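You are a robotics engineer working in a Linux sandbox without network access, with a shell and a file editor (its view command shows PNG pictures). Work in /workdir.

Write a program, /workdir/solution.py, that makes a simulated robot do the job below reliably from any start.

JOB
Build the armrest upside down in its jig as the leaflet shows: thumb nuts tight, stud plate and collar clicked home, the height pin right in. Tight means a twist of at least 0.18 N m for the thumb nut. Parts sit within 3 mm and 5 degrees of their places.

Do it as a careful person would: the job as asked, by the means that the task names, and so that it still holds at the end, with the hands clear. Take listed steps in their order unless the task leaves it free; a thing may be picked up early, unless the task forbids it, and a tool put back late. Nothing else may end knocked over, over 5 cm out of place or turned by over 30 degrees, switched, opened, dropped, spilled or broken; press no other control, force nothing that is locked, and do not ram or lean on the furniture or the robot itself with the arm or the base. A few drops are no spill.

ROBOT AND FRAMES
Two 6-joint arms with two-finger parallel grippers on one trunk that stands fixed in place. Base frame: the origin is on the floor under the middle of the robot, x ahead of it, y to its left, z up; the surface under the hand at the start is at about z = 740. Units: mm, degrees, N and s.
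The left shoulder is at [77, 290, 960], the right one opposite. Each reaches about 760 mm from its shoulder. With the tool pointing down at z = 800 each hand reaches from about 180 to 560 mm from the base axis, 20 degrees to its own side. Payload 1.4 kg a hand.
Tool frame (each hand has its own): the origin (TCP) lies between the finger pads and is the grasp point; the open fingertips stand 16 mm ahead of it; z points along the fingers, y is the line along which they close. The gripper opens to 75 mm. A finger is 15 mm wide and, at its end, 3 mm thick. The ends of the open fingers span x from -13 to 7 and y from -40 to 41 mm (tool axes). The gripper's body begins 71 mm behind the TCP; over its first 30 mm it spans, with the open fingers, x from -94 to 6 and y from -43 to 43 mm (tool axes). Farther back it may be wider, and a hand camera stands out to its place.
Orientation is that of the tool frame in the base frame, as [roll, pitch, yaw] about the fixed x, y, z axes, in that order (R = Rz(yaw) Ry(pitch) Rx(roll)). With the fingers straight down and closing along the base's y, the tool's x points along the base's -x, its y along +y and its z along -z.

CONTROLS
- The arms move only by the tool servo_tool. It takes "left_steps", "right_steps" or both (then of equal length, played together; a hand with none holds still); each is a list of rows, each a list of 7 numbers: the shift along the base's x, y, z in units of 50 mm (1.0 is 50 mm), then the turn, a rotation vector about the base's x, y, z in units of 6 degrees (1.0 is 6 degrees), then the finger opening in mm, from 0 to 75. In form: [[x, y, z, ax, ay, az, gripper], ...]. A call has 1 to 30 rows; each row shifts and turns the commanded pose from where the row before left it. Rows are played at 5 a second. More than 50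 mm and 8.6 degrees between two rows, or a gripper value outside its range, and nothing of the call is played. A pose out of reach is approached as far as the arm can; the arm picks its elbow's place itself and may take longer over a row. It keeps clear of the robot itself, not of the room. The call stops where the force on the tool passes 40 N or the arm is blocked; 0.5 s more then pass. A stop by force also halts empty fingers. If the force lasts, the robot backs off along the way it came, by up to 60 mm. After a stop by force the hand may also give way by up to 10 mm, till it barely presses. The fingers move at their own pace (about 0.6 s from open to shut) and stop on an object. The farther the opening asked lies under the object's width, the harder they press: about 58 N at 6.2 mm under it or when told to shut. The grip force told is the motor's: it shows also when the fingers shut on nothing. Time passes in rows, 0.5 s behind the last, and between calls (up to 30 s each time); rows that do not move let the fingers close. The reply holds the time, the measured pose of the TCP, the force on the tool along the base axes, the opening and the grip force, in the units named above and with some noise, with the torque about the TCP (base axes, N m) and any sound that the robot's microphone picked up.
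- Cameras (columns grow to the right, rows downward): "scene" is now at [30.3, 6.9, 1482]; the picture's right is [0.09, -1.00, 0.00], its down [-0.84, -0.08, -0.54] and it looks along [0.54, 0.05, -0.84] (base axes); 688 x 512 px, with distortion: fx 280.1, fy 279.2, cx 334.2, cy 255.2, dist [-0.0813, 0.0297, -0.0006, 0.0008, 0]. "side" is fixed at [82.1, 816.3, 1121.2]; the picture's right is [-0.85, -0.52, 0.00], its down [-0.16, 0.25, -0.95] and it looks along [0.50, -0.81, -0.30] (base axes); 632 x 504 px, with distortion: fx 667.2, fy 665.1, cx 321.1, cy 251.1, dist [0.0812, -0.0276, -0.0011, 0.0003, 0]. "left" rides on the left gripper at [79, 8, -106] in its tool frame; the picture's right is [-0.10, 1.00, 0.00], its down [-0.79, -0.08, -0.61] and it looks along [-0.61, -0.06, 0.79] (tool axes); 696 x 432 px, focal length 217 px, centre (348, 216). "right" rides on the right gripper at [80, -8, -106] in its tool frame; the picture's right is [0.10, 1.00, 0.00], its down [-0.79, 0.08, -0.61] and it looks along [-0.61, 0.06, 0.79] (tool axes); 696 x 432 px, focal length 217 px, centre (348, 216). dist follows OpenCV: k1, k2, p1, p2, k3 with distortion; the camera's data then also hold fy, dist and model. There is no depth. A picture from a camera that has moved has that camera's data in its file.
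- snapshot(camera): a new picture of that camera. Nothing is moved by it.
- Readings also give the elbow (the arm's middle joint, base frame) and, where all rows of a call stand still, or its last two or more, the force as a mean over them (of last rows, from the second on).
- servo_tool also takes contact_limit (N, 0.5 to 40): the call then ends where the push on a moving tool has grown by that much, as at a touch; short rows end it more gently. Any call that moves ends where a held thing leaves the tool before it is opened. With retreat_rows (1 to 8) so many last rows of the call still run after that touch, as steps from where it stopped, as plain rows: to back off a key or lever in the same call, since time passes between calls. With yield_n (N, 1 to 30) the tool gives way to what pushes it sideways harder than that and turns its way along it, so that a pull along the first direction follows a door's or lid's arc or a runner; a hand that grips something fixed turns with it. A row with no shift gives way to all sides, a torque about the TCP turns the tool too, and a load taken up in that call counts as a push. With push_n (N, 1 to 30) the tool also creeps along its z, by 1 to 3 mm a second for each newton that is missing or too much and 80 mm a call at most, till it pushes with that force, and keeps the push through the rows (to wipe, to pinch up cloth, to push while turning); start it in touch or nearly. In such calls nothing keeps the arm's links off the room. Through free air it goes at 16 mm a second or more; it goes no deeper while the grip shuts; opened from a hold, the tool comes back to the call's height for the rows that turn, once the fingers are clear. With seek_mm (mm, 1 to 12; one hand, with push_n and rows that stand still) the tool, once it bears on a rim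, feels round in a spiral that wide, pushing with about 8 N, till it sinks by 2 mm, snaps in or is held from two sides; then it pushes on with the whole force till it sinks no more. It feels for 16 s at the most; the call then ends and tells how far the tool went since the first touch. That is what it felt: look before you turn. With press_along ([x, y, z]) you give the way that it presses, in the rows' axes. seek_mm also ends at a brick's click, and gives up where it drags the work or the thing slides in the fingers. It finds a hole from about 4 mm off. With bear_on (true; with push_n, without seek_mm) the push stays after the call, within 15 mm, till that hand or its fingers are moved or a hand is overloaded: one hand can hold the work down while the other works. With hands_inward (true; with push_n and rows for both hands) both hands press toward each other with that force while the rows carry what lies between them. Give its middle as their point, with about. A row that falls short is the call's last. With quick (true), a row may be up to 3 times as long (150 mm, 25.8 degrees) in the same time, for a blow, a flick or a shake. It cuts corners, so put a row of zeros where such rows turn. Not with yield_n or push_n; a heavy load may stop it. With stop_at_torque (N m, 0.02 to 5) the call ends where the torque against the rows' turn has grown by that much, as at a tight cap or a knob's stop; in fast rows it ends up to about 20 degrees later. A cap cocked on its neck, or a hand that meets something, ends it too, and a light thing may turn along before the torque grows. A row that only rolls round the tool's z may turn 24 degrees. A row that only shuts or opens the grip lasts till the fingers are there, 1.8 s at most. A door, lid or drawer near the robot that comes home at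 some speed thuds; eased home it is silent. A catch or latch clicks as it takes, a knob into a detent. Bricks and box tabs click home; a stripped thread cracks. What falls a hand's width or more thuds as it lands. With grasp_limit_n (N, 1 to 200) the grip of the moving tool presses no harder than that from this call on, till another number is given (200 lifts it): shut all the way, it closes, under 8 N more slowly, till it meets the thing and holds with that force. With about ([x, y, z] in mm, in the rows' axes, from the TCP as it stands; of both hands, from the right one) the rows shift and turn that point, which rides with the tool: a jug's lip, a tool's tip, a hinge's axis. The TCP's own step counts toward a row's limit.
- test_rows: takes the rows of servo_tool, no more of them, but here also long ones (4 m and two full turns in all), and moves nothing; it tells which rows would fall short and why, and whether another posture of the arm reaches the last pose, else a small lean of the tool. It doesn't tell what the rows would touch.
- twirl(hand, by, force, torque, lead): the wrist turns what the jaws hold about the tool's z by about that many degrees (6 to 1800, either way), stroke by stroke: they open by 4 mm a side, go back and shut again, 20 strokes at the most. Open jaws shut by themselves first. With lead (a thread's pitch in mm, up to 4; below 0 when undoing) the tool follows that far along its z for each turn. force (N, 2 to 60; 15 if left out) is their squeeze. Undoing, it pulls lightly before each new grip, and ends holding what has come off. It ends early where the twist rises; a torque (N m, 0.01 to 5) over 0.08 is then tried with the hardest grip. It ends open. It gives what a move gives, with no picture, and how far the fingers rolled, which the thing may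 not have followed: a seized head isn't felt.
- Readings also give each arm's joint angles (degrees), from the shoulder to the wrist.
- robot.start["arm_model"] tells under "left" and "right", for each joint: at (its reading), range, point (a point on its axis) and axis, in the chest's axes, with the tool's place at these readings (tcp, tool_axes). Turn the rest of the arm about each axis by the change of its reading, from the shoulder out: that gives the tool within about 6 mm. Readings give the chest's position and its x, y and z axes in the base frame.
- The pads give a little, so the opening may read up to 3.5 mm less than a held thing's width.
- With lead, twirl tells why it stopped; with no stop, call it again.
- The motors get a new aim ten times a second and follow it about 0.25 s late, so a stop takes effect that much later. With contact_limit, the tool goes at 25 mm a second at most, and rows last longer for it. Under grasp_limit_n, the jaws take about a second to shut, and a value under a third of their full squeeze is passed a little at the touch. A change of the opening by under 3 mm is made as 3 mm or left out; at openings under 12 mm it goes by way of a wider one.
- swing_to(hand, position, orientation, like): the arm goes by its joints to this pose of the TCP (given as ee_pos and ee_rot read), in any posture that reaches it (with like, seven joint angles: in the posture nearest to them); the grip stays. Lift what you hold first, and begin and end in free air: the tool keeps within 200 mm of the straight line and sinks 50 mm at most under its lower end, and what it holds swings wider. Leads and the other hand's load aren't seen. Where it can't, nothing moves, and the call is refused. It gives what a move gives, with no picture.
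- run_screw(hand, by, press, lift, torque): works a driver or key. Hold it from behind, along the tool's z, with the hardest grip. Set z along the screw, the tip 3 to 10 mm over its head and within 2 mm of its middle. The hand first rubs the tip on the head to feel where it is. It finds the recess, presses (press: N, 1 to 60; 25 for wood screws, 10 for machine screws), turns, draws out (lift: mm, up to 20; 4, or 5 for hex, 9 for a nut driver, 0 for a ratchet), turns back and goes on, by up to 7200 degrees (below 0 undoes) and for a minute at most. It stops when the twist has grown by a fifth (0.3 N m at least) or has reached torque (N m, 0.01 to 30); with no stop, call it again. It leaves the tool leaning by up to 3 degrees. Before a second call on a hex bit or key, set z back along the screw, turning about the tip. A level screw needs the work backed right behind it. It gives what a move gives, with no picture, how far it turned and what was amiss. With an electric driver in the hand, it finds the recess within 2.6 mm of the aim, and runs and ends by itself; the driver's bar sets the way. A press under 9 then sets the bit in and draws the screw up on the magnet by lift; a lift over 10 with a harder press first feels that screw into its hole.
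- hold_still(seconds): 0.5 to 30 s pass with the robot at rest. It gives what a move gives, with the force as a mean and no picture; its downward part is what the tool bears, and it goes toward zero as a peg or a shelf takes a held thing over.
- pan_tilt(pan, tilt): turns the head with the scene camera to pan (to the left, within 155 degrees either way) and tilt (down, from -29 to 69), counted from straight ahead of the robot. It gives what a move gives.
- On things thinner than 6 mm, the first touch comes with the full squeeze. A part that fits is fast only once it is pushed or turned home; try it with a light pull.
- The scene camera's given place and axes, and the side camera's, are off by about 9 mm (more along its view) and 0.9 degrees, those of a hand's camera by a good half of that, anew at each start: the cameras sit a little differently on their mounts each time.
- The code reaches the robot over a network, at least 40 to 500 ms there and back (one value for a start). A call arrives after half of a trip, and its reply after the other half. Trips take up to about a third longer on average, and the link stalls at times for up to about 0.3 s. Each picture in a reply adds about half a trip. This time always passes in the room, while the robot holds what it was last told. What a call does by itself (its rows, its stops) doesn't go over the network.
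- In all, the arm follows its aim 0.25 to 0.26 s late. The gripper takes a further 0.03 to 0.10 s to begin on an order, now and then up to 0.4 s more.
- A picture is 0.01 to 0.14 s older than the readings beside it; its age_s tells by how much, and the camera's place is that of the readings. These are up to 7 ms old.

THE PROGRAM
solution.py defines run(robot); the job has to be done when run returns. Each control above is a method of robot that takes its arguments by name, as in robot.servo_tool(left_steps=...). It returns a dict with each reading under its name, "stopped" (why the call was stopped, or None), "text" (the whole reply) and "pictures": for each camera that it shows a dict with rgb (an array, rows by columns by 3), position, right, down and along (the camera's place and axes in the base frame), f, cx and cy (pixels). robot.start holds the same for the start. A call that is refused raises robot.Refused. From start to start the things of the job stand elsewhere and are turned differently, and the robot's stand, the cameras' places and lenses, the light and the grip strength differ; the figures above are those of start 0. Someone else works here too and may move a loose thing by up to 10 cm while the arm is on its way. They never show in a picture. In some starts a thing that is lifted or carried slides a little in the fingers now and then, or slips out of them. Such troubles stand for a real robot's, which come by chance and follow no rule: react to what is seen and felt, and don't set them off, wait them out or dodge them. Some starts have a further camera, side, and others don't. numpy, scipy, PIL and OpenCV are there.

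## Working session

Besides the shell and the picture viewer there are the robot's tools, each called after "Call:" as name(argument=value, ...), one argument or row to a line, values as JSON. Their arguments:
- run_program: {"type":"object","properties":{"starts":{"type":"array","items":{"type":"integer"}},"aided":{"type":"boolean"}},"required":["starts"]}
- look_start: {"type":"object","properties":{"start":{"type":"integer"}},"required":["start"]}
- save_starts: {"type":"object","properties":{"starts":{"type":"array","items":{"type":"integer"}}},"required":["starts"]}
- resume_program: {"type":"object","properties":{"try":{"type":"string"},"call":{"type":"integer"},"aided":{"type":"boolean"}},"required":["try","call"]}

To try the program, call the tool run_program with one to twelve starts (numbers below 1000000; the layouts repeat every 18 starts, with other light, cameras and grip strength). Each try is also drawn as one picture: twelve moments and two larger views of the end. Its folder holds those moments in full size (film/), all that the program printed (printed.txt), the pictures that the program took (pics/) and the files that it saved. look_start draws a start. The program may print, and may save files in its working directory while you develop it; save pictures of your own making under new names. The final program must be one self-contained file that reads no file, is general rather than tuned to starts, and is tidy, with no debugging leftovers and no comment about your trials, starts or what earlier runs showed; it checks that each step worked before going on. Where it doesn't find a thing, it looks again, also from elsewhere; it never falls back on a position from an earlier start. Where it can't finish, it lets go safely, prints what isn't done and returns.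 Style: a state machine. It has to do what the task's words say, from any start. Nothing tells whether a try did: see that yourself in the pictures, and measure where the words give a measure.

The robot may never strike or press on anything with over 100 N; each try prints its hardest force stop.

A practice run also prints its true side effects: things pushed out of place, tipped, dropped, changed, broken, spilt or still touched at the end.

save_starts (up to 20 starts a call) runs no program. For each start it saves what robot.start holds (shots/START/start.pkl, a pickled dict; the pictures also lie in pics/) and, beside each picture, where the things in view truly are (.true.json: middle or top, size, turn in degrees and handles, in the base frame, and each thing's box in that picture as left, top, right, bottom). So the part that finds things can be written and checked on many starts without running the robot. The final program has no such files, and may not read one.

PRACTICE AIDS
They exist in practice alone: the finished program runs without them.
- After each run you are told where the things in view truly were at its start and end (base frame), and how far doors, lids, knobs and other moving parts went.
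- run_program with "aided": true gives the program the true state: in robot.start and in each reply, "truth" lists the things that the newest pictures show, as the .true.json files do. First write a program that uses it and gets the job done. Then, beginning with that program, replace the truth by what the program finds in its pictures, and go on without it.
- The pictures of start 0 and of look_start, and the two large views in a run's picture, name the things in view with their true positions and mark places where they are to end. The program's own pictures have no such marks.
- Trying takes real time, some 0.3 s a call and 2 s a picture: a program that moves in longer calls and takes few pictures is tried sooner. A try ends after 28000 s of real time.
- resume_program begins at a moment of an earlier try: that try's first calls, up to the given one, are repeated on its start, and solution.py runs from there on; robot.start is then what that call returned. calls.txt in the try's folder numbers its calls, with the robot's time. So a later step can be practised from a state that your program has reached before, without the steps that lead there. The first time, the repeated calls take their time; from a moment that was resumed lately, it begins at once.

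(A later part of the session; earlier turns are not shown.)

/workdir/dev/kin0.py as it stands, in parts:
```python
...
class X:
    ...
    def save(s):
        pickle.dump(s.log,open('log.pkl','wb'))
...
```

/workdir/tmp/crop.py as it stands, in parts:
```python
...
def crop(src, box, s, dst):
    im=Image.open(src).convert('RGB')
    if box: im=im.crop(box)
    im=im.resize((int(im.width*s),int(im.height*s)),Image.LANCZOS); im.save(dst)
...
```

Call:
run_program(
  starts=[114,116,123,108,109,112],
)

```text
start 114: the program ran to its end; ended at 2286 s after 1238 calls; force stops 0; side effects: none; picture: runs/042_start114/film.png
truly, at the start (base frame, mm): arm pad middle [364.0, -2.0, 753.0], turned -137.0 degrees; glide strip middle [658.0, 275.0, 760.0], turned -91.0 degrees; arm column middle [591.0, 303.0, 796.0], turned -84.0 degrees; spacer middle [483.0, -255.0, 752.0], turned 41.0 degrees; slide liner middle [559.0, -216.0, 768.0], turned 77.0 degrees; spacer middle [618.0, -220.0, 752.0], turned 93.0 degrees; slide liner middle [481.0, -189.0, 768.0], turned -141.0 degrees; seat bracket middle [666.0, -177.0, 764.0], turned -67.0 degrees; height pin middle [643.0, -275.0, 770.0], turned -90.0 degrees; stud plate middle [465.0, 229.0, 767.0], turned 81.0 degrees; thumb nut middle [463.0, -315.0, 760.0], turned -90.0 degrees; thumb nut middle [463.0, -375.0, 760.0], turned -90.0 degrees; column collar middle [551.0, -289.0, 759.0], turned -94.0 degrees; height lever middle [463.0, 595.0, 771.0], turned 180.0 degrees; lever paddle middle [523.0, 574.0, 768.0], turned 90.0 degrees; spring guide middle [593.0, 500.0, 756.0], turned -90.0 degrees
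truly, at the end (base frame, mm): arm pad middle [558.0, 1.0, 765.0], turned 90.0 degrees; glide strip middle [559.0, 0.0, 792.0], turned -91.0 degrees; arm column middle [559.0, 1.0, 844.0], turned -90.0 degrees; spacer middle [559.0, 67.0, 806.0], turned 7.0 degrees; slide liner middle [560.0, 15.0, 882.0], turned 90.0 degrees; spacer middle [558.0, -65.0, 806.0], turned -121.0 degrees; slide liner middle [559.0, -14.0, 882.0], turned -91.0 degrees; seat bracket middle [599.0, 0.0, 869.0], turned -91.0 degrees; height pin middle [554.0, 1.0, 837.0], turned -90.0 degrees; stud plate middle [558.0, 1.0, 796.0], turned 90.0 degrees; thumb nut middle [558.0, -65.0, 822.0], turned -156.0 degrees; thumb nut middle [559.0, 67.0, 822.0], turned -163.0 degrees; column collar middle [559.0, 1.0, 895.0], turned -91.0 degrees; height lever middle [463.0, 595.0, 771.0], turned 180.0 degrees; lever paddle middle [523.0, 574.0, 768.0], turned 90.0 degrees; spring guide middle [593.0, 500.0, 756.0], turned -90.0 degrees
the arm pad is in its place
the stud plate is not where it was
the stud plate is in its place
the glide strip is in its place
the arm column is in its place
the spacer is in its place
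the spacer is in its place
the thumb nut takes a twist of 0.44 N m
the thumb nut is in its place
the thumb nut takes a twist of 0.43 N m
the thumb nut is in its place
the slide liner is in its place
the slide liner is in its place
the column collar is in its place
the seat bracket is in its place
the height pin is in its place
the armrest is built

start 116: the program ran to its end; ended at 2788 s after 1608 calls; force stops 0; side effects: none; picture: runs/042_start116/film.png
truly, at the start (base frame, mm): arm pad middle [702.0, -22.0, 753.0], turned -105.0 degrees; glide strip middle [658.0, 275.0, 760.0], turned -91.0 degrees; arm column middle [573.0, 249.0, 796.0], turned -109.0 degrees; spacer middle [575.0, -271.0, 752.0], turned 132.0 degrees; slide liner middle [525.0, -219.0, 768.0], turned 81.0 degrees; spacer middle [475.0, -219.0, 752.0], turned -146.0 degrees; slide liner middle [521.0, -270.0, 768.0], turned 117.0 degrees; seat bracket middle [455.0, -103.0, 764.0], turned 127.0 degrees; height pin middle [643.0, -275.0, 770.0], turned -90.0 degrees; stud plate middle [485.0, 329.0, 767.0], turned 87.0 degrees; thumb nut middle [463.0, -315.0, 760.0], turned -90.0 degrees; thumb nut middle [463.0, -375.0, 760.0], turned -90.0 degrees; column collar middle [529.0, -353.0, 759.0], turned -97.0 degrees; height lever middle [463.0, 595.0, 771.0], turned 180.0 degrees; lever paddle middle [523.0, 574.0, 768.0], turned 90.0 degrees; spring guide middle [593.0, 500.0, 756.0], turned -90.0 degrees
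truly, at the end (base frame, mm): arm pad middle [559.0, -1.0, 765.0], turned 90.0 degrees; glide strip middle [559.0, -1.0, 792.0], turned 90.0 degrees; arm column middle [559.0, 0.0, 844.0], turned 90.0 degrees; spacer middle [559.0, -67.0, 806.0], turned -149.0 degrees; slide liner middle [560.0, 14.0, 882.0], turned 90.0 degrees; spacer middle [559.0, 66.0, 806.0], turned -158.0 degrees; slide liner middle [559.0, -14.0, 882.0], turned -90.0 degrees; seat bracket middle [599.0, 0.0, 869.0], turned -90.0 degrees; height pin middle [554.0, 0.0, 838.0], turned -90.0 degrees; stud plate middle [559.0, -1.0, 796.0], turned -90.0 degrees; thumb nut middle [559.0, -67.0, 822.0], turned -91.0 degrees; thumb nut middle [559.0, 65.0, 822.0], turned -171.0 degrees; column collar middle [559.0, 0.0, 895.0], turned -91.0 degrees; height lever middle [463.0, 595.0, 771.0], turned 180.0 degrees; lever paddle middle [523.0, 574.0, 768.0], turned 90.0 degrees; spring guide middle [593.0, 500.0, 756.0], turned -90.0 degrees
the arm pad is in its place
the arm column is not where it was
the stud plate is not where it was
the stud plate is in its place
the glide strip is in its place
the arm column is in its place
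the spacer is in its place
the spacer is in its place
the thumb nut takes a twist of 0.66 N m
the thumb nut is in its place
the thumb nut takes a twist of 0.40 N m
the thumb nut is in its place
the slide liner has slipped out of the fingers
the slide liner is in its place
the slide liner does not find its seat
the slide liner is in its place
the column collar is in its place
the seat bracket has slipped out of the fingers
the seat bracket is in its place
the height pin is in its place
the armrest is built

start 123: the program ran to its end; ended at 2262 s after 1338 calls; force stops 1, the hardest at 40 N; side effects: none; picture: runs/042_start123/film.png
truly, at the start (base frame, mm): arm pad middle [373.0, 33.0, 753.0], turned -132.0 degrees; glide strip middle [658.0, 275.0, 760.0], turned -91.0 degrees; arm column middle [592.0, 276.0, 796.0], turned -92.0 degrees; spacer middle [629.0, -210.0, 752.0], turned 63.0 degrees; slide liner middle [542.0, -152.0, 760.0], turned -107.0 degrees; spacer middle [460.0, -271.0, 752.0], turned -80.0 degrees; slide liner middle [519.0, -229.0, 768.0], turned -47.0 degrees; seat bracket middle [453.0, -113.0, 751.0], turned 17.0 degrees; height pin middle [643.0, -275.0, 770.0], turned -90.0 degrees; stud plate middle [500.0, 275.0, 772.0], turned -82.0 degrees; thumb nut middle [415.0, -348.0, 752.0], turned -109.0 degrees; thumb nut middle [463.0, -375.0, 760.0], turned -90.0 degrees; column collar middle [545.0, -302.0, 759.0], turned -101.0 degrees; height lever middle [463.0, 595.0, 771.0], turned 180.0 degrees; lever paddle middle [523.0, 574.0, 768.0], turned 90.0 degrees; spring guide middle [593.0, 500.0, 756.0], turned -90.0 degrees
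truly, at the end (base frame, mm): arm pad middle [558.0, 0.0, 765.0], turned 90.0 degrees; glide strip middle [559.0, 0.0, 792.0], turned -90.0 degrees; arm column middle [558.0, 1.0, 844.0], turned 89.0 degrees; spacer middle [557.0, -65.0, 806.0], turned 123.0 degrees; slide liner middle [558.0, -13.0, 882.0], turned -91.0 degrees; spacer middle [558.0, 67.0, 806.0], turned -129.0 degrees; slide liner middle [558.0, 15.0, 882.0], turned 90.0 degrees; seat bracket middle [598.0, 1.0, 869.0], turned -90.0 degrees; height pin middle [553.0, 1.0, 837.0], turned -91.0 degrees; stud plate middle [558.0, 0.0, 796.0], turned -90.0 degrees; thumb nut middle [558.0, -66.0, 822.0], turned -177.0 degrees; thumb nut middle [558.0, 66.0, 822.0], turned -157.0 degrees; column collar middle [558.0, 1.0, 895.0], turned -90.0 degrees; height lever middle [463.0, 595.0, 771.0], turned 180.0 degrees; lever paddle middle [523.0, 574.0, 768.0], turned 90.0 degrees; spring guide middle [593.0, 500.0, 756.0], turned -90.0 degrees
the arm pad is in its place
the stud plate has slipped out of the fingers
the stud plate is in its place
the glide strip has shifted in the fingers
the glide strip is in its place
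the arm column is not where it was
the arm column is in its place
the spacer is in its place
the spacer is in its place
the thumb nut takes a twist of 0.60 N m
the thumb nut is in its place
the thumb nut is not where it was
the right hand was stopped: stopped in row 3 (right hand): the force on the tool passed its limit at 40 N (the readings are from after the stop); the commanded pose is now the measured one
the thumb nut takes a twist of 0.47 N m
the thumb nut is in its place
the slide liner is in its place
the slide liner is in its place
the column collar is in its place
the seat bracket is in its place
the height pin is in its place
the armrest is built

start 108: the program ran to its end; ended at 2754 s after 1290 calls; force stops 0; side effects: none; picture: runs/042_start108/film.png
truly, at the start (base frame, mm): arm pad middle [615.0, 75.0, 753.0], turned 73.0 degrees; glide strip middle [608.0, 325.0, 760.0], turned -91.0 degrees; arm column middle [517.0, 351.0, 796.0], turned -119.0 degrees; spacer middle [582.0, -268.0, 752.0], turned -125.0 degrees; slide liner middle [396.0, -79.0, 760.0], turned -33.0 degrees; spacer middle [620.0, -169.0, 752.0], turned -123.0 degrees; slide liner middle [547.0, -176.0, 768.0], turned -26.0 degrees; seat bracket middle [551.0, -325.0, 767.0], turned -8.0 degrees; height pin middle [593.0, -225.0, 770.0], turned -90.0 degrees; stud plate middle [417.0, 357.0, 767.0], turned -94.0 degrees; thumb nut middle [453.0, -124.0, 761.0], turned -2.0 degrees; thumb nut middle [413.0, -325.0, 760.0], turned -90.0 degrees; column collar middle [465.0, -278.0, 759.0], turned -89.0 degrees
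truly, at the end (base frame, mm): arm pad middle [508.0, 50.0, 765.0], turned 90.0 degrees; glide strip middle [509.0, 50.0, 792.0], turned 89.0 degrees; arm column middle [508.0, 51.0, 844.0], turned -91.0 degrees; spacer middle [508.0, -15.0, 806.0], turned -72.0 degrees; slide liner middle [509.0, 36.0, 882.0], turned -91.0 degrees; spacer middle [508.0, 117.0, 806.0], turned -82.0 degrees; slide liner middle [509.0, 65.0, 882.0], turned 90.0 degrees; seat bracket middle [549.0, 51.0, 869.0], turned -90.0 degrees; height pin middle [503.0, 51.0, 837.0], turned -91.0 degrees; stud plate middle [508.0, 50.0, 796.0], turned 90.0 degrees; thumb nut middle [508.0, -16.0, 822.0], turned 68.0 degrees; thumb nut middle [509.0, 116.0, 822.0], turned -118.0 degrees; column collar middle [508.0, 51.0, 895.0], turned -90.0 degrees; lever paddle middle [473.0, 624.0, 768.0], turned 90.0 degrees; height lever middle [413.0, 645.0, 771.0], turned 180.0 degrees; spring guide middle [543.0, 550.0, 756.0], turned -90.0 degrees
the arm pad is in its place
the stud plate is not where it was
the stud plate is in its place
the glide strip has shifted in the fingers
the glide strip is in its place
the arm column is in its place
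the spacer is in its place
the spacer has shifted in the fingers
the spacer has shifted in the fingers
the spacer is in its place
the thumb nut takes a twist of 0.42 N m
the thumb nut is in its place
the slide liner is not where it was
the thumb nut takes a twist of 0.39 N m
the thumb nut is in its place
the slide liner is in its place
the slide liner is in its place
the column collar is in its place
the seat bracket is in its place
the height pin is in its place
the armrest is built

start 109: the program ran to its end; ended at 2333 s after 1255 calls; force stops 0; side effects: none; picture: runs/042_start109/film.png
truly, at the start (base frame, mm): arm pad middle [629.0, 59.0, 753.0], turned 93.0 degrees; glide strip middle [608.0, 325.0, 760.0], turned -91.0 degrees; arm column middle [533.0, 331.0, 796.0], turned -91.0 degrees; spacer middle [471.0, -146.0, 752.0], turned -44.0 degrees; slide liner middle [517.0, -199.0, 768.0], turned 23.0 degrees; spacer middle [518.0, -133.0, 752.0], turned -50.0 degrees; slide liner middle [616.0, -153.0, 768.0], turned -43.0 degrees; seat bracket middle [609.0, -336.0, 767.0], turned 115.0 degrees; height pin middle [593.0, -225.0, 770.0], turned -90.0 degrees; stud plate middle [417.0, 316.0, 767.0], turned -76.0 degrees; thumb nut middle [413.0, -265.0, 760.0], turned -90.0 degrees; thumb nut middle [413.0, -325.0, 760.0], turned -90.0 degrees; column collar middle [491.0, -288.0, 759.0], turned 70.0 degrees
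truly, at the end (base frame, mm): arm pad middle [508.0, 50.0, 765.0], turned 90.0 degrees; glide strip middle [509.0, 50.0, 792.0], turned 90.0 degrees; arm column middle [508.0, 50.0, 844.0], turned -91.0 degrees; spacer middle [508.0, 117.0, 806.0], turned -67.0 degrees; slide liner middle [508.0, 64.0, 882.0], turned 89.0 degrees; spacer middle [507.0, -16.0, 806.0], turned -48.0 degrees; slide liner middle [508.0, 36.0, 882.0], turned -91.0 degrees; seat bracket middle [548.0, 49.0, 869.0], turned -91.0 degrees; height pin middle [503.0, 50.0, 838.0], turned -91.0 degrees; stud plate middle [508.0, 50.0, 796.0], turned 89.0 degrees; thumb nut middle [509.0, 116.0, 822.0], turned -108.0 degrees; thumb nut middle [507.0, -16.0, 822.0], turned -151.0 degrees; column collar middle [508.0, 50.0, 895.0], turned 90.0 degrees; height lever middle [413.0, 645.0, 771.0], turned 180.0 degrees; spring guide middle [543.0, 550.0, 756.0], turned -90.0 degrees; tilt spring middle [543.0, 630.0, 768.0], turned -90.0 degrees
the arm pad is not where it was
the arm pad has slipped out of the fingers
the arm pad is in its place
the stud plate is not where it was
the stud plate is in its place
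the glide strip has shifted in the fingers
the glide strip has slipped out of the fingers
the glide strip is in its place
the arm column is in its place
the spacer is in its place
the spacer has slipped out of the fingers
the spacer is in its place
the thumb nut takes a twist of 0.64 N m
the thumb nut is in its place
the thumb nut takes a twist of 0.65 N m
the thumb nut is in its place
the slide liner is in its place
the slide liner is in its place
the column collar is in its place
the seat bracket is in its place
the height pin is in its place
the armrest is built

start 112: the program ran to its end; ended at 2021 s after 1066 calls; force stops 0; side effects: none; picture: runs/042_start112/film.png
truly, at the start (base frame, mm): arm pad middle [298.0, -51.0, 753.0], turned -80.0 degrees; glide strip middle [608.0, 225.0, 760.0], turned -91.0 degrees; arm column middle [531.0, 223.0, 796.0], turned -95.0 degrees; spacer middle [628.0, -260.0, 752.0], turned -39.0 degrees; slide liner middle [576.0, -260.0, 768.0], turned 30.0 degrees; spacer middle [528.0, -237.0, 752.0], turned 166.0 degrees; slide liner middle [496.0, -290.0, 768.0], turned -119.0 degrees; seat bracket middle [577.0, -438.0, 751.0], turned 134.0 degrees; height pin middle [593.0, -325.0, 770.0], turned -90.0 degrees; stud plate middle [422.0, 226.0, 767.0], turned 116.0 degrees; thumb nut middle [413.0, -365.0, 760.0], turned -90.0 degrees; thumb nut middle [413.0, -425.0, 760.0], turned -90.0 degrees; column collar middle [504.0, -377.0, 759.0], turned -95.0 degrees
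truly, at the end (base frame, mm): arm pad middle [508.0, -49.0, 765.0], turned -90.0 degrees; glide strip middle [509.0, -50.0, 792.0], turned -91.0 degrees; arm column middle [509.0, -50.0, 844.0], turned -91.0 degrees; spacer middle [508.0, -115.0, 806.0], turned 34.0 degrees; slide liner middle [509.0, -64.0, 882.0], turned -91.0 degrees; spacer middle [510.0, 16.0, 806.0], turned 125.0 degrees; slide liner middle [510.0, -35.0, 882.0], turned 89.0 degrees; seat bracket middle [549.0, -49.0, 869.0], turned -91.0 degrees; height pin middle [503.0, -49.0, 838.0], turned -90.0 degrees; stud plate middle [508.0, -49.0, 796.0], turned -91.0 degrees; thumb nut middle [509.0, 17.0, 822.0], turned 54.0 degrees; thumb nut middle [507.0, -115.0, 822.0], turned -129.0 degrees; column collar middle [509.0, -50.0, 895.0], turned -91.0 degrees; height lever middle [413.0, 545.0, 771.0], turned 180.0 degrees; lever paddle middle [473.0, 524.0, 768.0], turned 90.0 degrees; spring guide middle [543.0, 450.0, 756.0], turned -90.0 degrees
the arm pad is in its place
the stud plate is in its place
the glide strip is in its place
the arm column is in its place
the spacer is in its place
the spacer is in its place
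the thumb nut has shifted in the fingers
the thumb nut has shifted in the fingers
the thumb nut takes a twist of 0.72 N m
the thumb nut is in its place
the thumb nut takes a twist of 0.39 N m
the thumb nut is in its place
the slide liner is in its place
the slide liner is in its place
the column collar is in its place
the seat bracket is in its place
the height pin is in its place
the armrest is built
```

View /workdir/runs/042_start123/film.png

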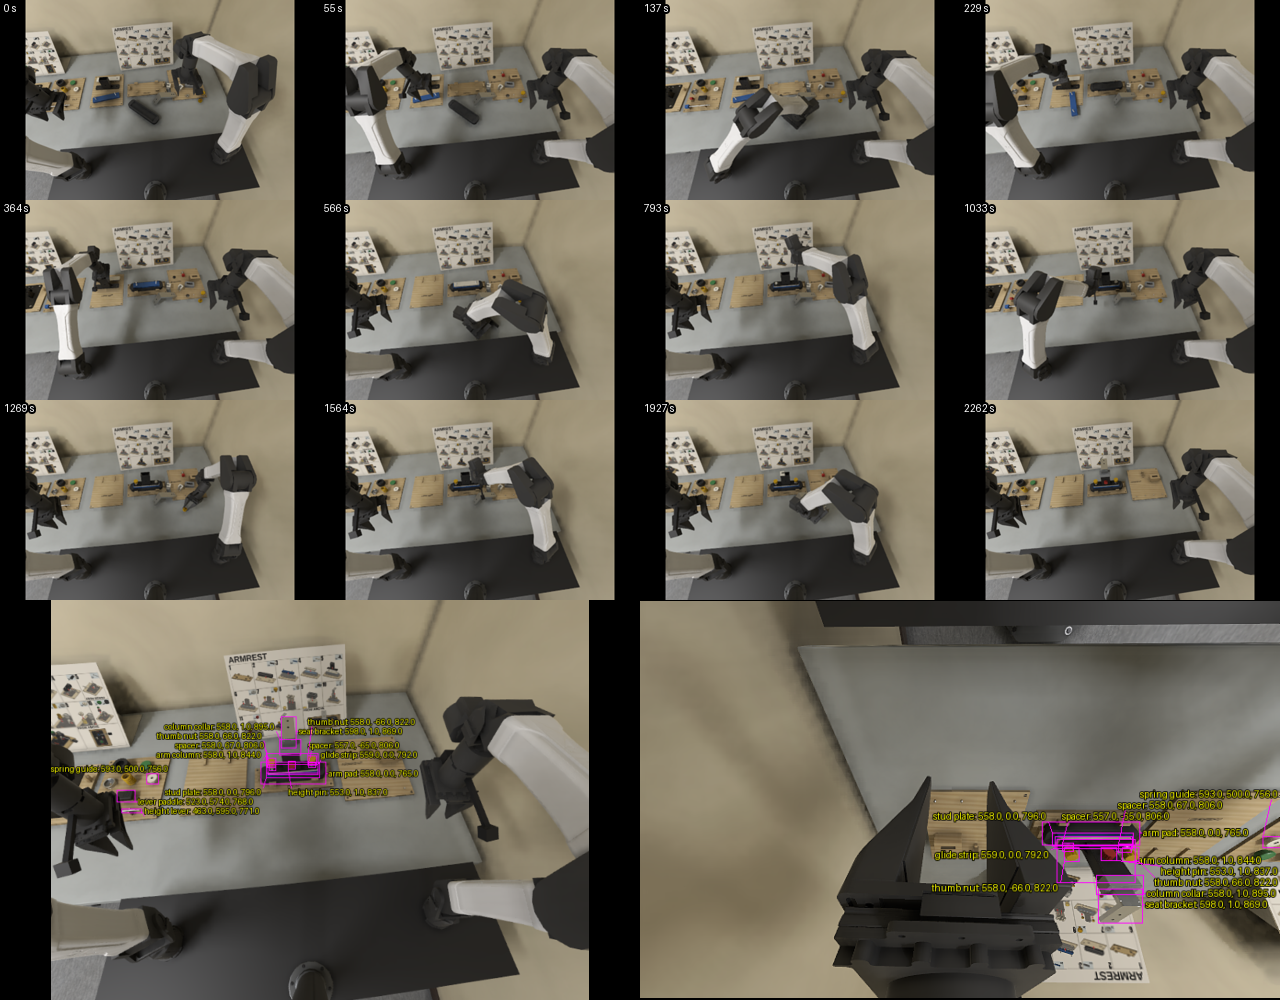

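```bash
cd /workdir && cmp solution.py old/solution_041.py && echo same; ls runs/042_start123 runs/042_start123/film; wc -l runs/042_start123/calls.txt; head -5 runs/042_start123/calls.txt; grep -n -i "stop" runs/042_start123/calls.txt | head -20
```

```text
same
runs/042_start123:
calls.txt
film
film.png
pics
printed.txt
solution.py

runs/042_start123/film:
00_0s.png
01_55s.png
02_137s.png
03_229s.png
04_364s.png
05_566s.png
06_793s.png
07_1033s.png
08_1269s.png
09_1564s.png
10_1927s.png
11_2262s.png
1338 runs/042_start123/calls.txt
1 1.6 s servo_tool
2 3.7 s servo_tool
3 3.8 s snapshot
4 5.8 s servo_tool
5 7.0 s servo_tool
```

```bash
cd /workdir && python - <<'E'
from PIL import Image
import glob
ims=[]
for s in (114,116,123,108,109,112):
    f=sorted(glob.glob(f'runs/042_start{s}/pics/*right.png'))
    print(s,len(f), f[-3:], sorted(glob.glob(f'runs/042_start{s}/pics/*'))[-3:])
    im=Image.open(sorted(glob.glob(f'runs/042_start{s}/film/*.png'))[-1]).convert('RGB')
    w,h=im.size
    ims.append(im.crop((w//2-170,h//2-170,w//2+130,h//2+30)).resize((600,400),Image.LANCZOS))
o=Image.new('RGB',(1800,800))
for i,im in enumerate(ims): o.paste(im,((i%3)*600,(i//3)*400))
o.save('tmp/ends042.png')
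E
cat runs/042_start123/printed.txt | head -30; grep -n -i -E "#.*(start [0-9]|trial|run [0-9]|earlier|debug|TODO|layout)" solution.py | head; grep -n -E "open\(|pickle|imread|imwrite|truth|np\.load|np\.save" solution.py | head
```

```text
114 212 ['runs/042_start114/pics/977_right.png', 'runs/042_start114/pics/984_right.png', 'runs/042_start114/pics/991_right.png'] ['runs/042_start114/pics/984_right.png', 'runs/042_start114/pics/991_right.json', 'runs/042_start114/pics/991_right.png']
116 340 ['runs/042_start116/pics/981_right.png', 'runs/042_start116/pics/988_right.png', 'runs/042_start116/pics/995_right.png'] ['runs/042_start116/pics/988_right.png', 'runs/042_start116/pics/995_right.json', 'runs/042_start116/pics/995_right.png']
123 254 ['runs/042_start123/pics/975_right.png', 'runs/042_start123/pics/984_right.png', 'runs/042_start123/pics/993_right.png'] ['runs/042_start123/pics/984_right.png', 'runs/042_start123/pics/993_right.json', 'runs/042_start123/pics/993_right.png']
108 229 ['runs/042_start108/pics/982_right.png', 'runs/042_start108/pics/990_right.png', 'runs/042_start108/pics/999_right.png'] ['runs/042_start108/pics/990_right.png', 'runs/042_start108/pics/999_right.json', 'runs/042_start108/pics/999_right.png']
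109 173 ['runs/042_start109/pics/980_right.png', 'runs/042_start109/pics/988_right.png', 'runs/042_start109/pics/996_right.png'] ['runs/042_start109/pics/988_right.png', 'runs/042_start109/pics/996_right.json', 'runs/042_start109/pics/996_right.png']
112 240 ['runs/042_start112/pics/995_right.png', 'runs/042_start112/pics/997_right.png', 'runs/042_start112/pics/999_right.png'] ['runs/042_start112/pics/997_right.png', 'runs/042_start112/pics/999_right.json', 'runs/042_start112/pics/999_right.png']
the arm pad is in its place
the stud plate has slipped out of the fingers
the stud plate is in its place
the glide strip has shifted in the fingers
the glide strip is in its place
the arm column is not where it was
the arm column is in its place
the spacer is in its place
the spacer is in its place
the thumb nut takes a twist of 0.60 N m
the thumb nut is in its place
the thumb nut is not where it was
the right hand was stopped: stopped in row 3 (right hand): the force on the tool passed its limit at 40 N (the readings are from after the stop); the commanded pose is now the measured one
the thumb nut takes a twist of 0.47 N m
the thumb nut is in its place
the slide liner is in its place
the slide liner is in its place
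the column collar is in its place
the seat bracket is in its place
the height pin is in its place
the armrest is built
```

View /workdir/tmp/ends042.png

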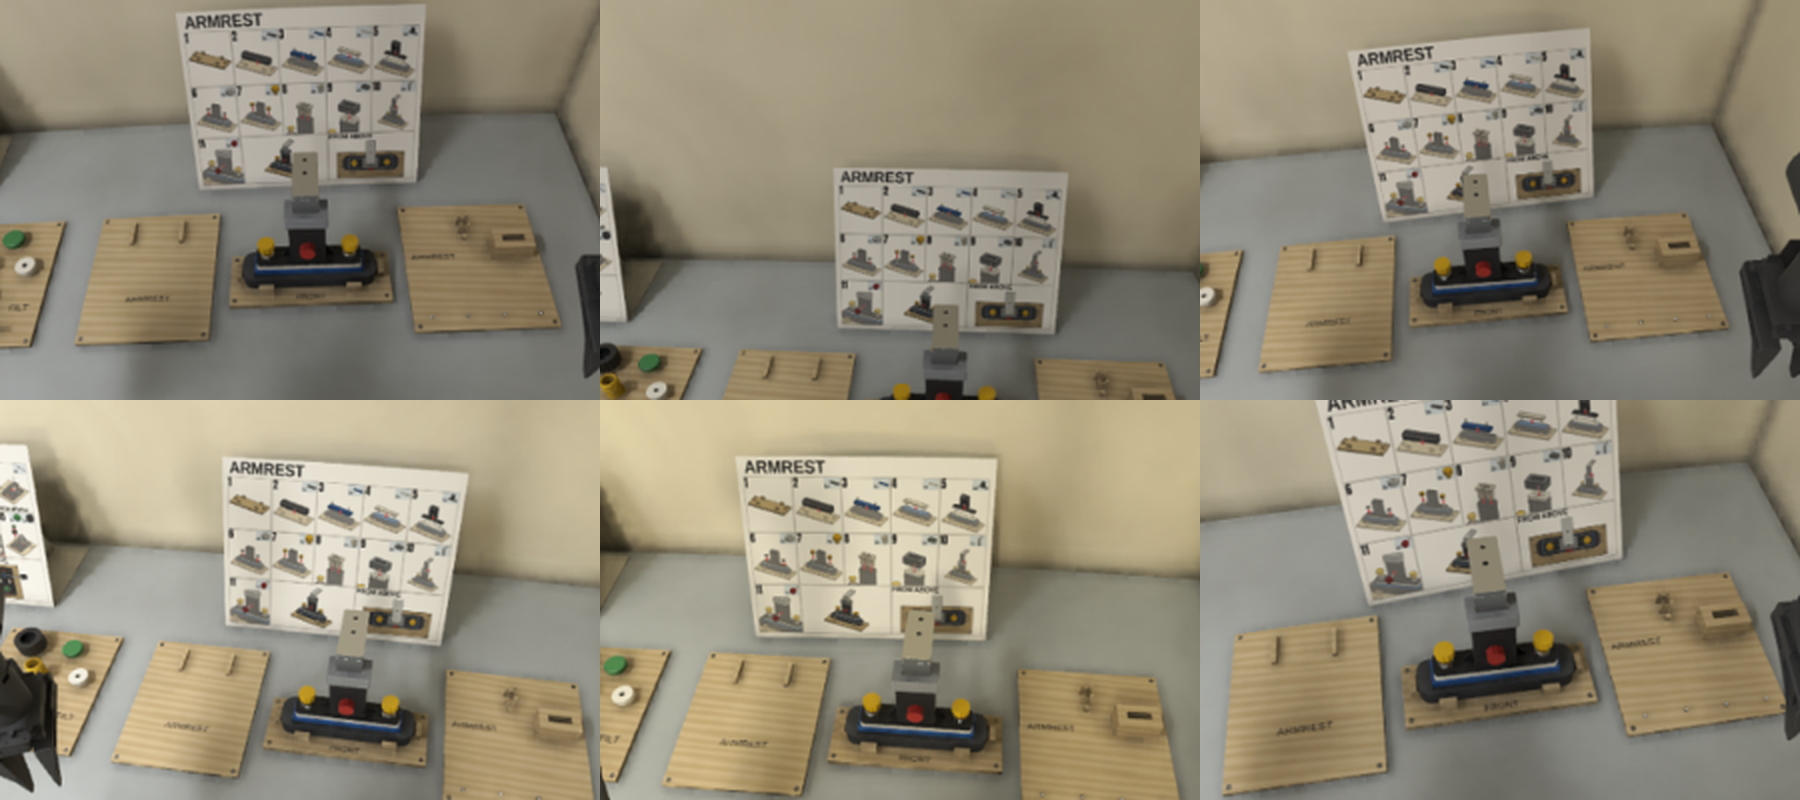

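Call:
run_program(
  starts=[117,118,120,121,122,124],
)

```text
start 117: the program ran to its end; ended at 1979 s after 1201 calls; force stops 0; side effects: none; picture: runs/043_start117/film.png
truly, at the start (base frame, mm): arm pad middle [619.0, 51.0, 753.0], turned 81.0 degrees; glide strip middle [608.0, 325.0, 760.0], turned -91.0 degrees; arm column middle [534.0, 327.0, 796.0], turned 94.0 degrees; spacer middle [518.0, -216.0, 752.0], turned -177.0 degrees; slide liner middle [467.0, -225.0, 768.0], turned -166.0 degrees; spacer middle [496.0, -163.0, 752.0], turned 153.0 degrees; slide liner middle [548.0, -138.0, 768.0], turned -159.0 degrees; seat bracket middle [627.0, -351.0, 751.0], turned -151.0 degrees; height pin middle [593.0, -225.0, 770.0], turned -90.0 degrees; stud plate middle [462.0, 324.0, 772.0], turned -98.0 degrees; thumb nut middle [423.0, -256.0, 759.0], turned -171.0 degrees; thumb nut middle [413.0, -325.0, 760.0], turned -90.0 degrees; column collar middle [501.0, -303.0, 759.0], turned -85.0 degrees
truly, at the end (base frame, mm): arm pad middle [509.0, 50.0, 765.0], turned 90.0 degrees; glide strip middle [509.0, 50.0, 792.0], turned -90.0 degrees; arm column middle [510.0, 51.0, 844.0], turned 90.0 degrees; spacer middle [509.0, -15.0, 806.0], turned -8.0 degrees; slide liner middle [510.0, 65.0, 882.0], turned 90.0 degrees; spacer middle [509.0, 116.0, 806.0], turned -173.0 degrees; slide liner middle [510.0, 37.0, 882.0], turned -90.0 degrees; seat bracket middle [550.0, 51.0, 869.0], turned -90.0 degrees; height pin middle [505.0, 51.0, 837.0], turned -90.0 degrees; stud plate middle [509.0, 50.0, 796.0], turned 90.0 degrees; thumb nut middle [509.0, 116.0, 822.0], turned 108.0 degrees; thumb nut middle [509.0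, -16.0, 822.0], turned -146.0 degrees; column collar middle [510.0, 51.0, 895.0], turned -90.0 degrees; height lever middle [413.0, 645.0, 771.0], turned 180.0 degrees; spring guide middle [543.0, 550.0, 756.0], turned -90.0 degrees; tilt spring middle [543.0, 630.0, 768.0], turned -90.0 degrees
the arm pad has shifted in the fingers
the arm pad is in its place
the stud plate is in its place
the glide strip is in its place
the arm column is in its place
the spacer has shifted in the fingers
the spacer has shifted in the fingers
the spacer is in its place
the spacer is in its place
the thumb nut takes a twist of 0.40 N m
the thumb nut is in its place
the thumb nut takes a twist of 0.43 N m
the thumb nut is in its place
the slide liner is in its place
the slide liner is in its place
the column collar is in its place
the seat bracket is in its place
the height pin is in its place
the armrest is built

start 118: the program ran to its end; ended at 1931 s after 1085 calls; force stops 0; side effects: none; picture: runs/043_start118/film.png
truly, at the start (base frame, mm): arm pad middle [611.0, -77.0, 753.0], turned -88.0 degrees; glide strip middle [608.0, 225.0, 760.0], turned -91.0 degrees; arm column middle [515.0, 226.0, 796.0], turned -84.0 degrees; spacer middle [446.0, -267.0, 752.0], turned 154.0 degrees; slide liner middle [509.0, -279.0, 768.0], turned 42.0 degrees; spacer middle [595.0, -406.0, 752.0], turned 125.0 degrees; slide liner middle [439.0, -317.0, 768.0], turned 16.0 degrees; seat bracket middle [668.0, -329.0, 767.0], turned 168.0 degrees; height pin middle [586.0, -325.0, 770.0], turned -89.0 degrees; stud plate middle [443.0, 225.0, 772.0], turned -89.0 degrees; thumb nut middle [413.0, -365.0, 760.0], turned -90.0 degrees; thumb nut middle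 [346.0, -460.0, 753.0], turned -134.0 degrees; column collar middle [485.0, -405.0, 759.0], turned -95.0 degrees
truly, at the end (base frame, mm): arm pad middle [508.0, -49.0, 765.0], turned -90.0 degrees; glide strip middle [509.0, -50.0, 792.0], turned -91.0 degrees; arm column middle [508.0, -49.0, 844.0], turned -90.0 degrees; spacer middle [508.0, 16.0, 806.0], turned -162.0 degrees; slide liner middle [509.0, -64.0, 882.0], turned -90.0 degrees; spacer middle [507.0, -115.0, 806.0], turned -163.0 degrees; slide liner middle [509.0, -35.0, 882.0], turned 90.0 degrees; seat bracket middle [549.0, -50.0, 869.0], turned -90.0 degrees; height pin middle [503.0, -50.0, 837.0], turned -90.0 degrees; stud plate middle [508.0, -49.0, 796.0], turned -90.0 degrees; thumb nut middle [508.0, 17.0, 822.0], turned 64.0 degrees; thumb nut middle [508.0, -115.0, 822.0], turned 141.0 degrees; column collar middle [508.0, -49.0, 895.0], turned 90.0 degrees; height lever middle [413.0, 545.0, 771.0], turned -180.0 degrees; lever paddle middle [473.0, 524.0, 768.0], turned 90.0 degrees; spring guide middle [543.0, 450.0, 756.0], turned -90.0 degrees
the arm pad is in its place
the stud plate is in its place
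the glide strip is in its place
the arm column is in its place
the spacer is in its place
the spacer is in its place
the thumb nut takes a twist of 0.48 N m
the thumb nut is in its place
the thumb nut takes a twist of 0.48 N m
the thumb nut is in its place
the slide liner is in its place
the slide liner is in its place
the column collar is in its place
the seat bracket is in its place
the height pin is in its place
the armrest is built

start 120: the program ran to its end; ended at 2154 s after 1161 calls; force stops 0; side effects: none; picture: runs/043_start120/film.png
truly, at the start (base frame, mm): arm pad middle [287.0, 6.0, 753.0], turned 36.0 degrees; glide strip middle [608.0, 325.0, 760.0], turned -91.0 degrees; arm column middle [524.0, 329.0, 796.0], turned -100.0 degrees; spacer middle [627.0, -181.0, 752.0], turned -68.0 degrees; slide liner middle [551.0, -160.0, 768.0], turned -8.0 degrees; spacer middle [494.0, -162.0, 752.0], turned -26.0 degrees; slide liner middle [430.0, -222.0, 768.0], turned -8.0 degrees; seat bracket middle [639.0, -302.0, 764.0], turned -172.0 degrees; height pin middle [593.0, -225.0, 770.0], turned -90.0 degrees; stud plate middle [447.0, 320.0, 772.0], turned -89.0 degrees; thumb nut middle [494.0, -213.0, 760.0], turned 91.0 degrees; thumb nut middle [413.0, -325.0, 760.0], turned -90.0 degrees; column collar middle [506.0, -313.0, 759.0], turned 95.0 degrees
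truly, at the end (base frame, mm): arm pad middle [508.0, 51.0, 765.0], turned 90.0 degrees; glide strip middle [508.0, 50.0, 792.0], turned 89.0 degrees; arm column middle [508.0, 51.0, 844.0], turned -90.0 degrees; spacer middle [508.0, -15.0, 806.0], turned -10.0 degrees; slide liner middle [508.0, 65.0, 882.0], turned 91.0 degrees; spacer middle [508.0, 117.0, 806.0], turned -23.0 degrees; slide liner middle [508.0, 37.0, 882.0], turned -90.0 degrees; seat bracket middle [548.0, 51.0, 869.0], turned -90.0 degrees; height pin middle [503.0, 51.0, 837.0], turned -90.0 degrees; stud plate middle [508.0, 51.0, 796.0], turned 90.0 degrees; thumb nut middle [508.0, 117.0, 822.0], turned 38.0 degrees; thumb nut middle [508.0, -15.0, 822.0], turned 177.0 degrees; column collar middle [508.0, 51.0, 895.0], turned 91.0 degrees; lever paddle middle [473.0, 624.0, 768.0], turned 90.0 degrees; height lever middle [413.0, 645.0, 771.0], turned 180.0 degrees; spring guide middle [543.0, 550.0, 756.0], turned -90.0 degrees
the arm pad is in its place
the stud plate is in its place
the glide strip has shifted in the fingers
the glide strip is in its place
the arm column is in its place
the spacer is in its place
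the spacer is in its place
the thumb nut takes a twist of 0.42 N m
the thumb nut is in its place
the thumb nut takes a twist of 0.47 N m
the thumb nut is in its place
the slide liner is in its place
the slide liner is in its place
the column collar is in its place
the seat bracket is not where it was
the seat bracket is in its place
the height pin is in its place
the armrest is built

start 121: the program ran to its end; ended at 2073 s after 1119 calls; force stops 0; side effects: none; picture: runs/043_start121/film.png
truly, at the start (base frame, mm): arm pad middle [612.0, -7.0, 753.0], turned -85.0 degrees; glide strip middle [608.0, 275.0, 760.0], turned -91.0 degrees; arm column middle [513.0, 273.0, 796.0], turned 96.0 degrees; spacer middle [535.0, -269.0, 752.0], turned -131.0 degrees; slide liner middle [562.0, -207.0, 768.0], turned 7.0 degrees; spacer middle [487.0, -227.0, 752.0], turned 1.0 degrees; slide liner middle [432.0, -218.0, 768.0], turned 88.0 degrees; seat bracket middle [655.0, -305.0, 767.0], turned -166.0 degrees; height pin middle [593.0, -275.0, 770.0], turned -90.0 degrees; stud plate middle [428.0, 273.0, 772.0], turned -90.0 degrees; thumb nut middle [413.0, -315.0, 760.0], turned -90.0 degrees; thumb nut middle [413.0, -375.0, 760.0], turned -90.0 degrees; column collar middle [494.0, -335.0, 759.0], turned -85.0 degrees
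truly, at the end (base frame, mm): arm pad middle [508.0, 1.0, 765.0], turned -90.0 degrees; glide strip middle [508.0, 0.0, 792.0], turned -90.0 degrees; arm column middle [509.0, 1.0, 844.0], turned 90.0 degrees; spacer middle [508.0, 67.0, 806.0], turned -146.0 degrees; slide liner middle [509.0, 15.0, 882.0], turned 90.0 degrees; spacer middle [507.0, -66.0, 806.0], turned -169.0 degrees; slide liner middle [509.0, -14.0, 882.0], turned -90.0 degrees; seat bracket middle [549.0, 0.0, 869.0], turned -90.0 degrees; height pin middle [503.0, 1.0, 837.0], turned -90.0 degrees; stud plate middle [508.0, 1.0, 796.0], turned -90.0 degrees; thumb nut middle [508.0, -65.0, 822.0], turned -153.0 degrees; thumb nut middle [509.0, 67.0, 822.0], turned -171.0 degrees; column collar middle [509.0, 1.0, 895.0], turned -89.0 degrees; height lever middle [413.0, 595.0, 771.0], turned 180.0 degrees; lever paddle middle [473.0, 574.0, 768.0], turned 90.0 degrees; spring guide middle [543.0, 500.0, 756.0], turned -90.0 degrees
the arm pad is in its place
the stud plate is in its place
the glide strip is in its place
the arm column is in its place
the spacer is in its place
the spacer is in its place
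the thumb nut takes a twist of 0.49 N m
the thumb nut is in its place
the thumb nut takes a twist of 0.45 N m
the thumb nut is in its place
the slide liner is in its place
the slide liner is in its place
the column collar is in its place
the height pin is not where it was
the seat bracket is in its place
the height pin is in its place
the armrest is built

start 122: the program ran to its end; ended at 2131 s after 1080 calls; force stops 1, the hardest at 40 N; side effects: none; picture: runs/043_start122/film.png
truly, at the start (base frame, mm): arm pad middle [349.0, -16.0, 753.0], turned -88.0 degrees; glide strip middle [608.0, 275.0, 760.0], turned -91.0 degrees; arm column middle [511.0, 267.0, 796.0], turned 98.0 degrees; spacer middle [627.0, -344.0, 752.0], turned -172.0 degrees; slide liner middle [523.0, -201.0, 768.0], turned -41.0 degrees; spacer middle [474.0, -228.0, 752.0], turned 82.0 degrees; slide liner middle [595.0, -216.0, 768.0], turned -91.0 degrees; seat bracket middle [561.0, -368.0, 753.0], turned -1.0 degrees; height pin middle [593.0, -275.0, 770.0], turned -90.0 degrees; stud plate middle [429.0, 279.0, 772.0], turned -89.0 degrees; thumb nut middle [425.0, -241.0, 760.0], turned -142.0 degrees; thumb nut middle [413.0, -375.0, 760.0], turned -90.0 degrees; column collar middle [471.0, -309.0, 759.0], turned -93.0 degrees
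truly, at the end (base frame, mm): arm pad middle [508.0, 1.0, 765.0], turned -90.0 degrees; glide strip middle [509.0, 0.0, 792.0], turned -90.0 degrees; arm column middle [509.0, 1.0, 844.0], turned 90.0 degrees; spacer middle [508.0, -66.0, 806.0], turned -88.0 degrees; slide liner middle [509.0, 15.0, 882.0], turned 90.0 degrees; spacer middle [509.0, 66.0, 806.0], turned 51.0 degrees; slide liner middle [509.0, -13.0, 882.0], turned -90.0 degrees; seat bracket middle [549.0, 1.0, 869.0], turned -90.0 degrees; height pin middle [504.0, 1.0, 837.0], turned -90.0 degrees; stud plate middle [508.0, 1.0, 796.0], turned -90.0 degrees; thumb nut middle [508.0, 67.0, 822.0], turned -175.0 degrees; thumb nut middle [508.0, -65.0, 822.0], turned 72.0 degrees; column collar middle [509.0, 1.0, 895.0], turned -90.0 degrees; height lever middle [413.0, 595.0, 771.0], turned 180.0 degrees; lever paddle middle [473.0, 574.0, 768.0], turned 90.0 degrees; spring guide middle [543.0, 500.0, 756.0], turned -90.0 degrees
the arm pad is in its place
the stud plate is in its place
the glide strip is in its place
the arm column is in its place
the spacer is in its place
the right hand was stopped: stopped in row 1 (right hand): the force on the tool passed its limit at 40 N (the readings are from after the stop); the commanded pose is now the measured one
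the spacer is in its place
the thumb nut takes a twist of 0.47 N m
the thumb nut is in its place
the seat bracket is not where it was
the column collar is not where it was
the thumb nut takes a twist of 0.68 N m
the thumb nut is in its place
the slide liner is in its place
the slide liner is in its place
the column collar is in its place
the seat bracket is in its place
the height pin is in its place
the armrest is built

start 124: the program ran to its end; ended at 1954 s after 1130 calls; force stops 0; side effects: none; picture: runs/043_start124/film.png
truly, at the start (base frame, mm): arm pad middle [314.0, -67.0, 753.0], turned -6.0 degrees; glide strip middle [608.0, 275.0, 760.0], turned -91.0 degrees; arm column middle [534.0, 274.0, 796.0], turned -85.0 degrees; spacer middle [445.0, -209.0, 752.0], turned 114.0 degrees; slide liner middle [513.0, -220.0, 768.0], turned 86.0 degrees; spacer middle [583.0, -226.0, 752.0], turned 5.0 degrees; slide liner middle [466.0, -268.0, 768.0], turned 169.0 degrees; seat bracket middle [639.0, -385.0, 747.0], turned 124.0 degrees; height pin middle [593.0, -275.0, 770.0], turned -90.0 degrees; stud plate middle [450.0, 268.0, 767.0], turned -98.0 degrees; thumb nut middle [413.0, -315.0, 760.0], turned -90.0 degrees; thumb nut middle [413.0, -375.0, 760.0], turned -90.0 degrees; column collar middle [465.0, -342.0, 759.0], turned -95.0 degrees
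truly, at the end (base frame, mm): arm pad middle [508.0, 1.0, 765.0], turned 90.0 degrees; glide strip middle [509.0, 1.0, 792.0], turned -91.0 degrees; arm column middle [508.0, 1.0, 844.0], turned -91.0 degrees; spacer middle [508.0, 67.0, 806.0], turned 113.0 degrees; slide liner middle [509.0, 15.0, 882.0], turned 90.0 degrees; spacer middle [507.0, -65.0, 806.0], turned 40.0 degrees; slide liner middle [509.0, -14.0, 882.0], turned -91.0 degrees; seat bracket middle [549.0, 0.0, 869.0], turned -90.0 degrees; height pin middle [503.0, 1.0, 837.0], turned -91.0 degrees; stud plate middle [508.0, 1.0, 796.0], turned -90.0 degrees; thumb nut middle [508.0, -65.0, 822.0], turned -155.0 degrees; thumb nut middle [509.0, 67.0, 822.0], turned -151.0 degrees; column collar middle [508.0, 1.0, 895.0], turned -90.0 degrees; height lever middle [413.0, 595.0, 771.0], turned 180.0 degrees; lever paddle middle [473.0, 574.0, 768.0], turned 90.0 degrees; spring guide middle [543.0, 500.0, 756.0], turned -90.0 degrees
the arm pad is in its place
the stud plate is not where it was
the stud plate is in its place
the glide strip is in its place
the arm column is in its place
the spacer is in its place
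the spacer is in its place
the thumb nut takes a twist of 0.40 N m
the thumb nut is in its place
the column collar is not where it was
the thumb nut takes a twist of 0.57 N m
the thumb nut is in its place
the slide liner is in its place
the slide liner is in its place
the column collar is in its place
the seat bracket is in its place
the height pin is in its place
the armrest is built
```

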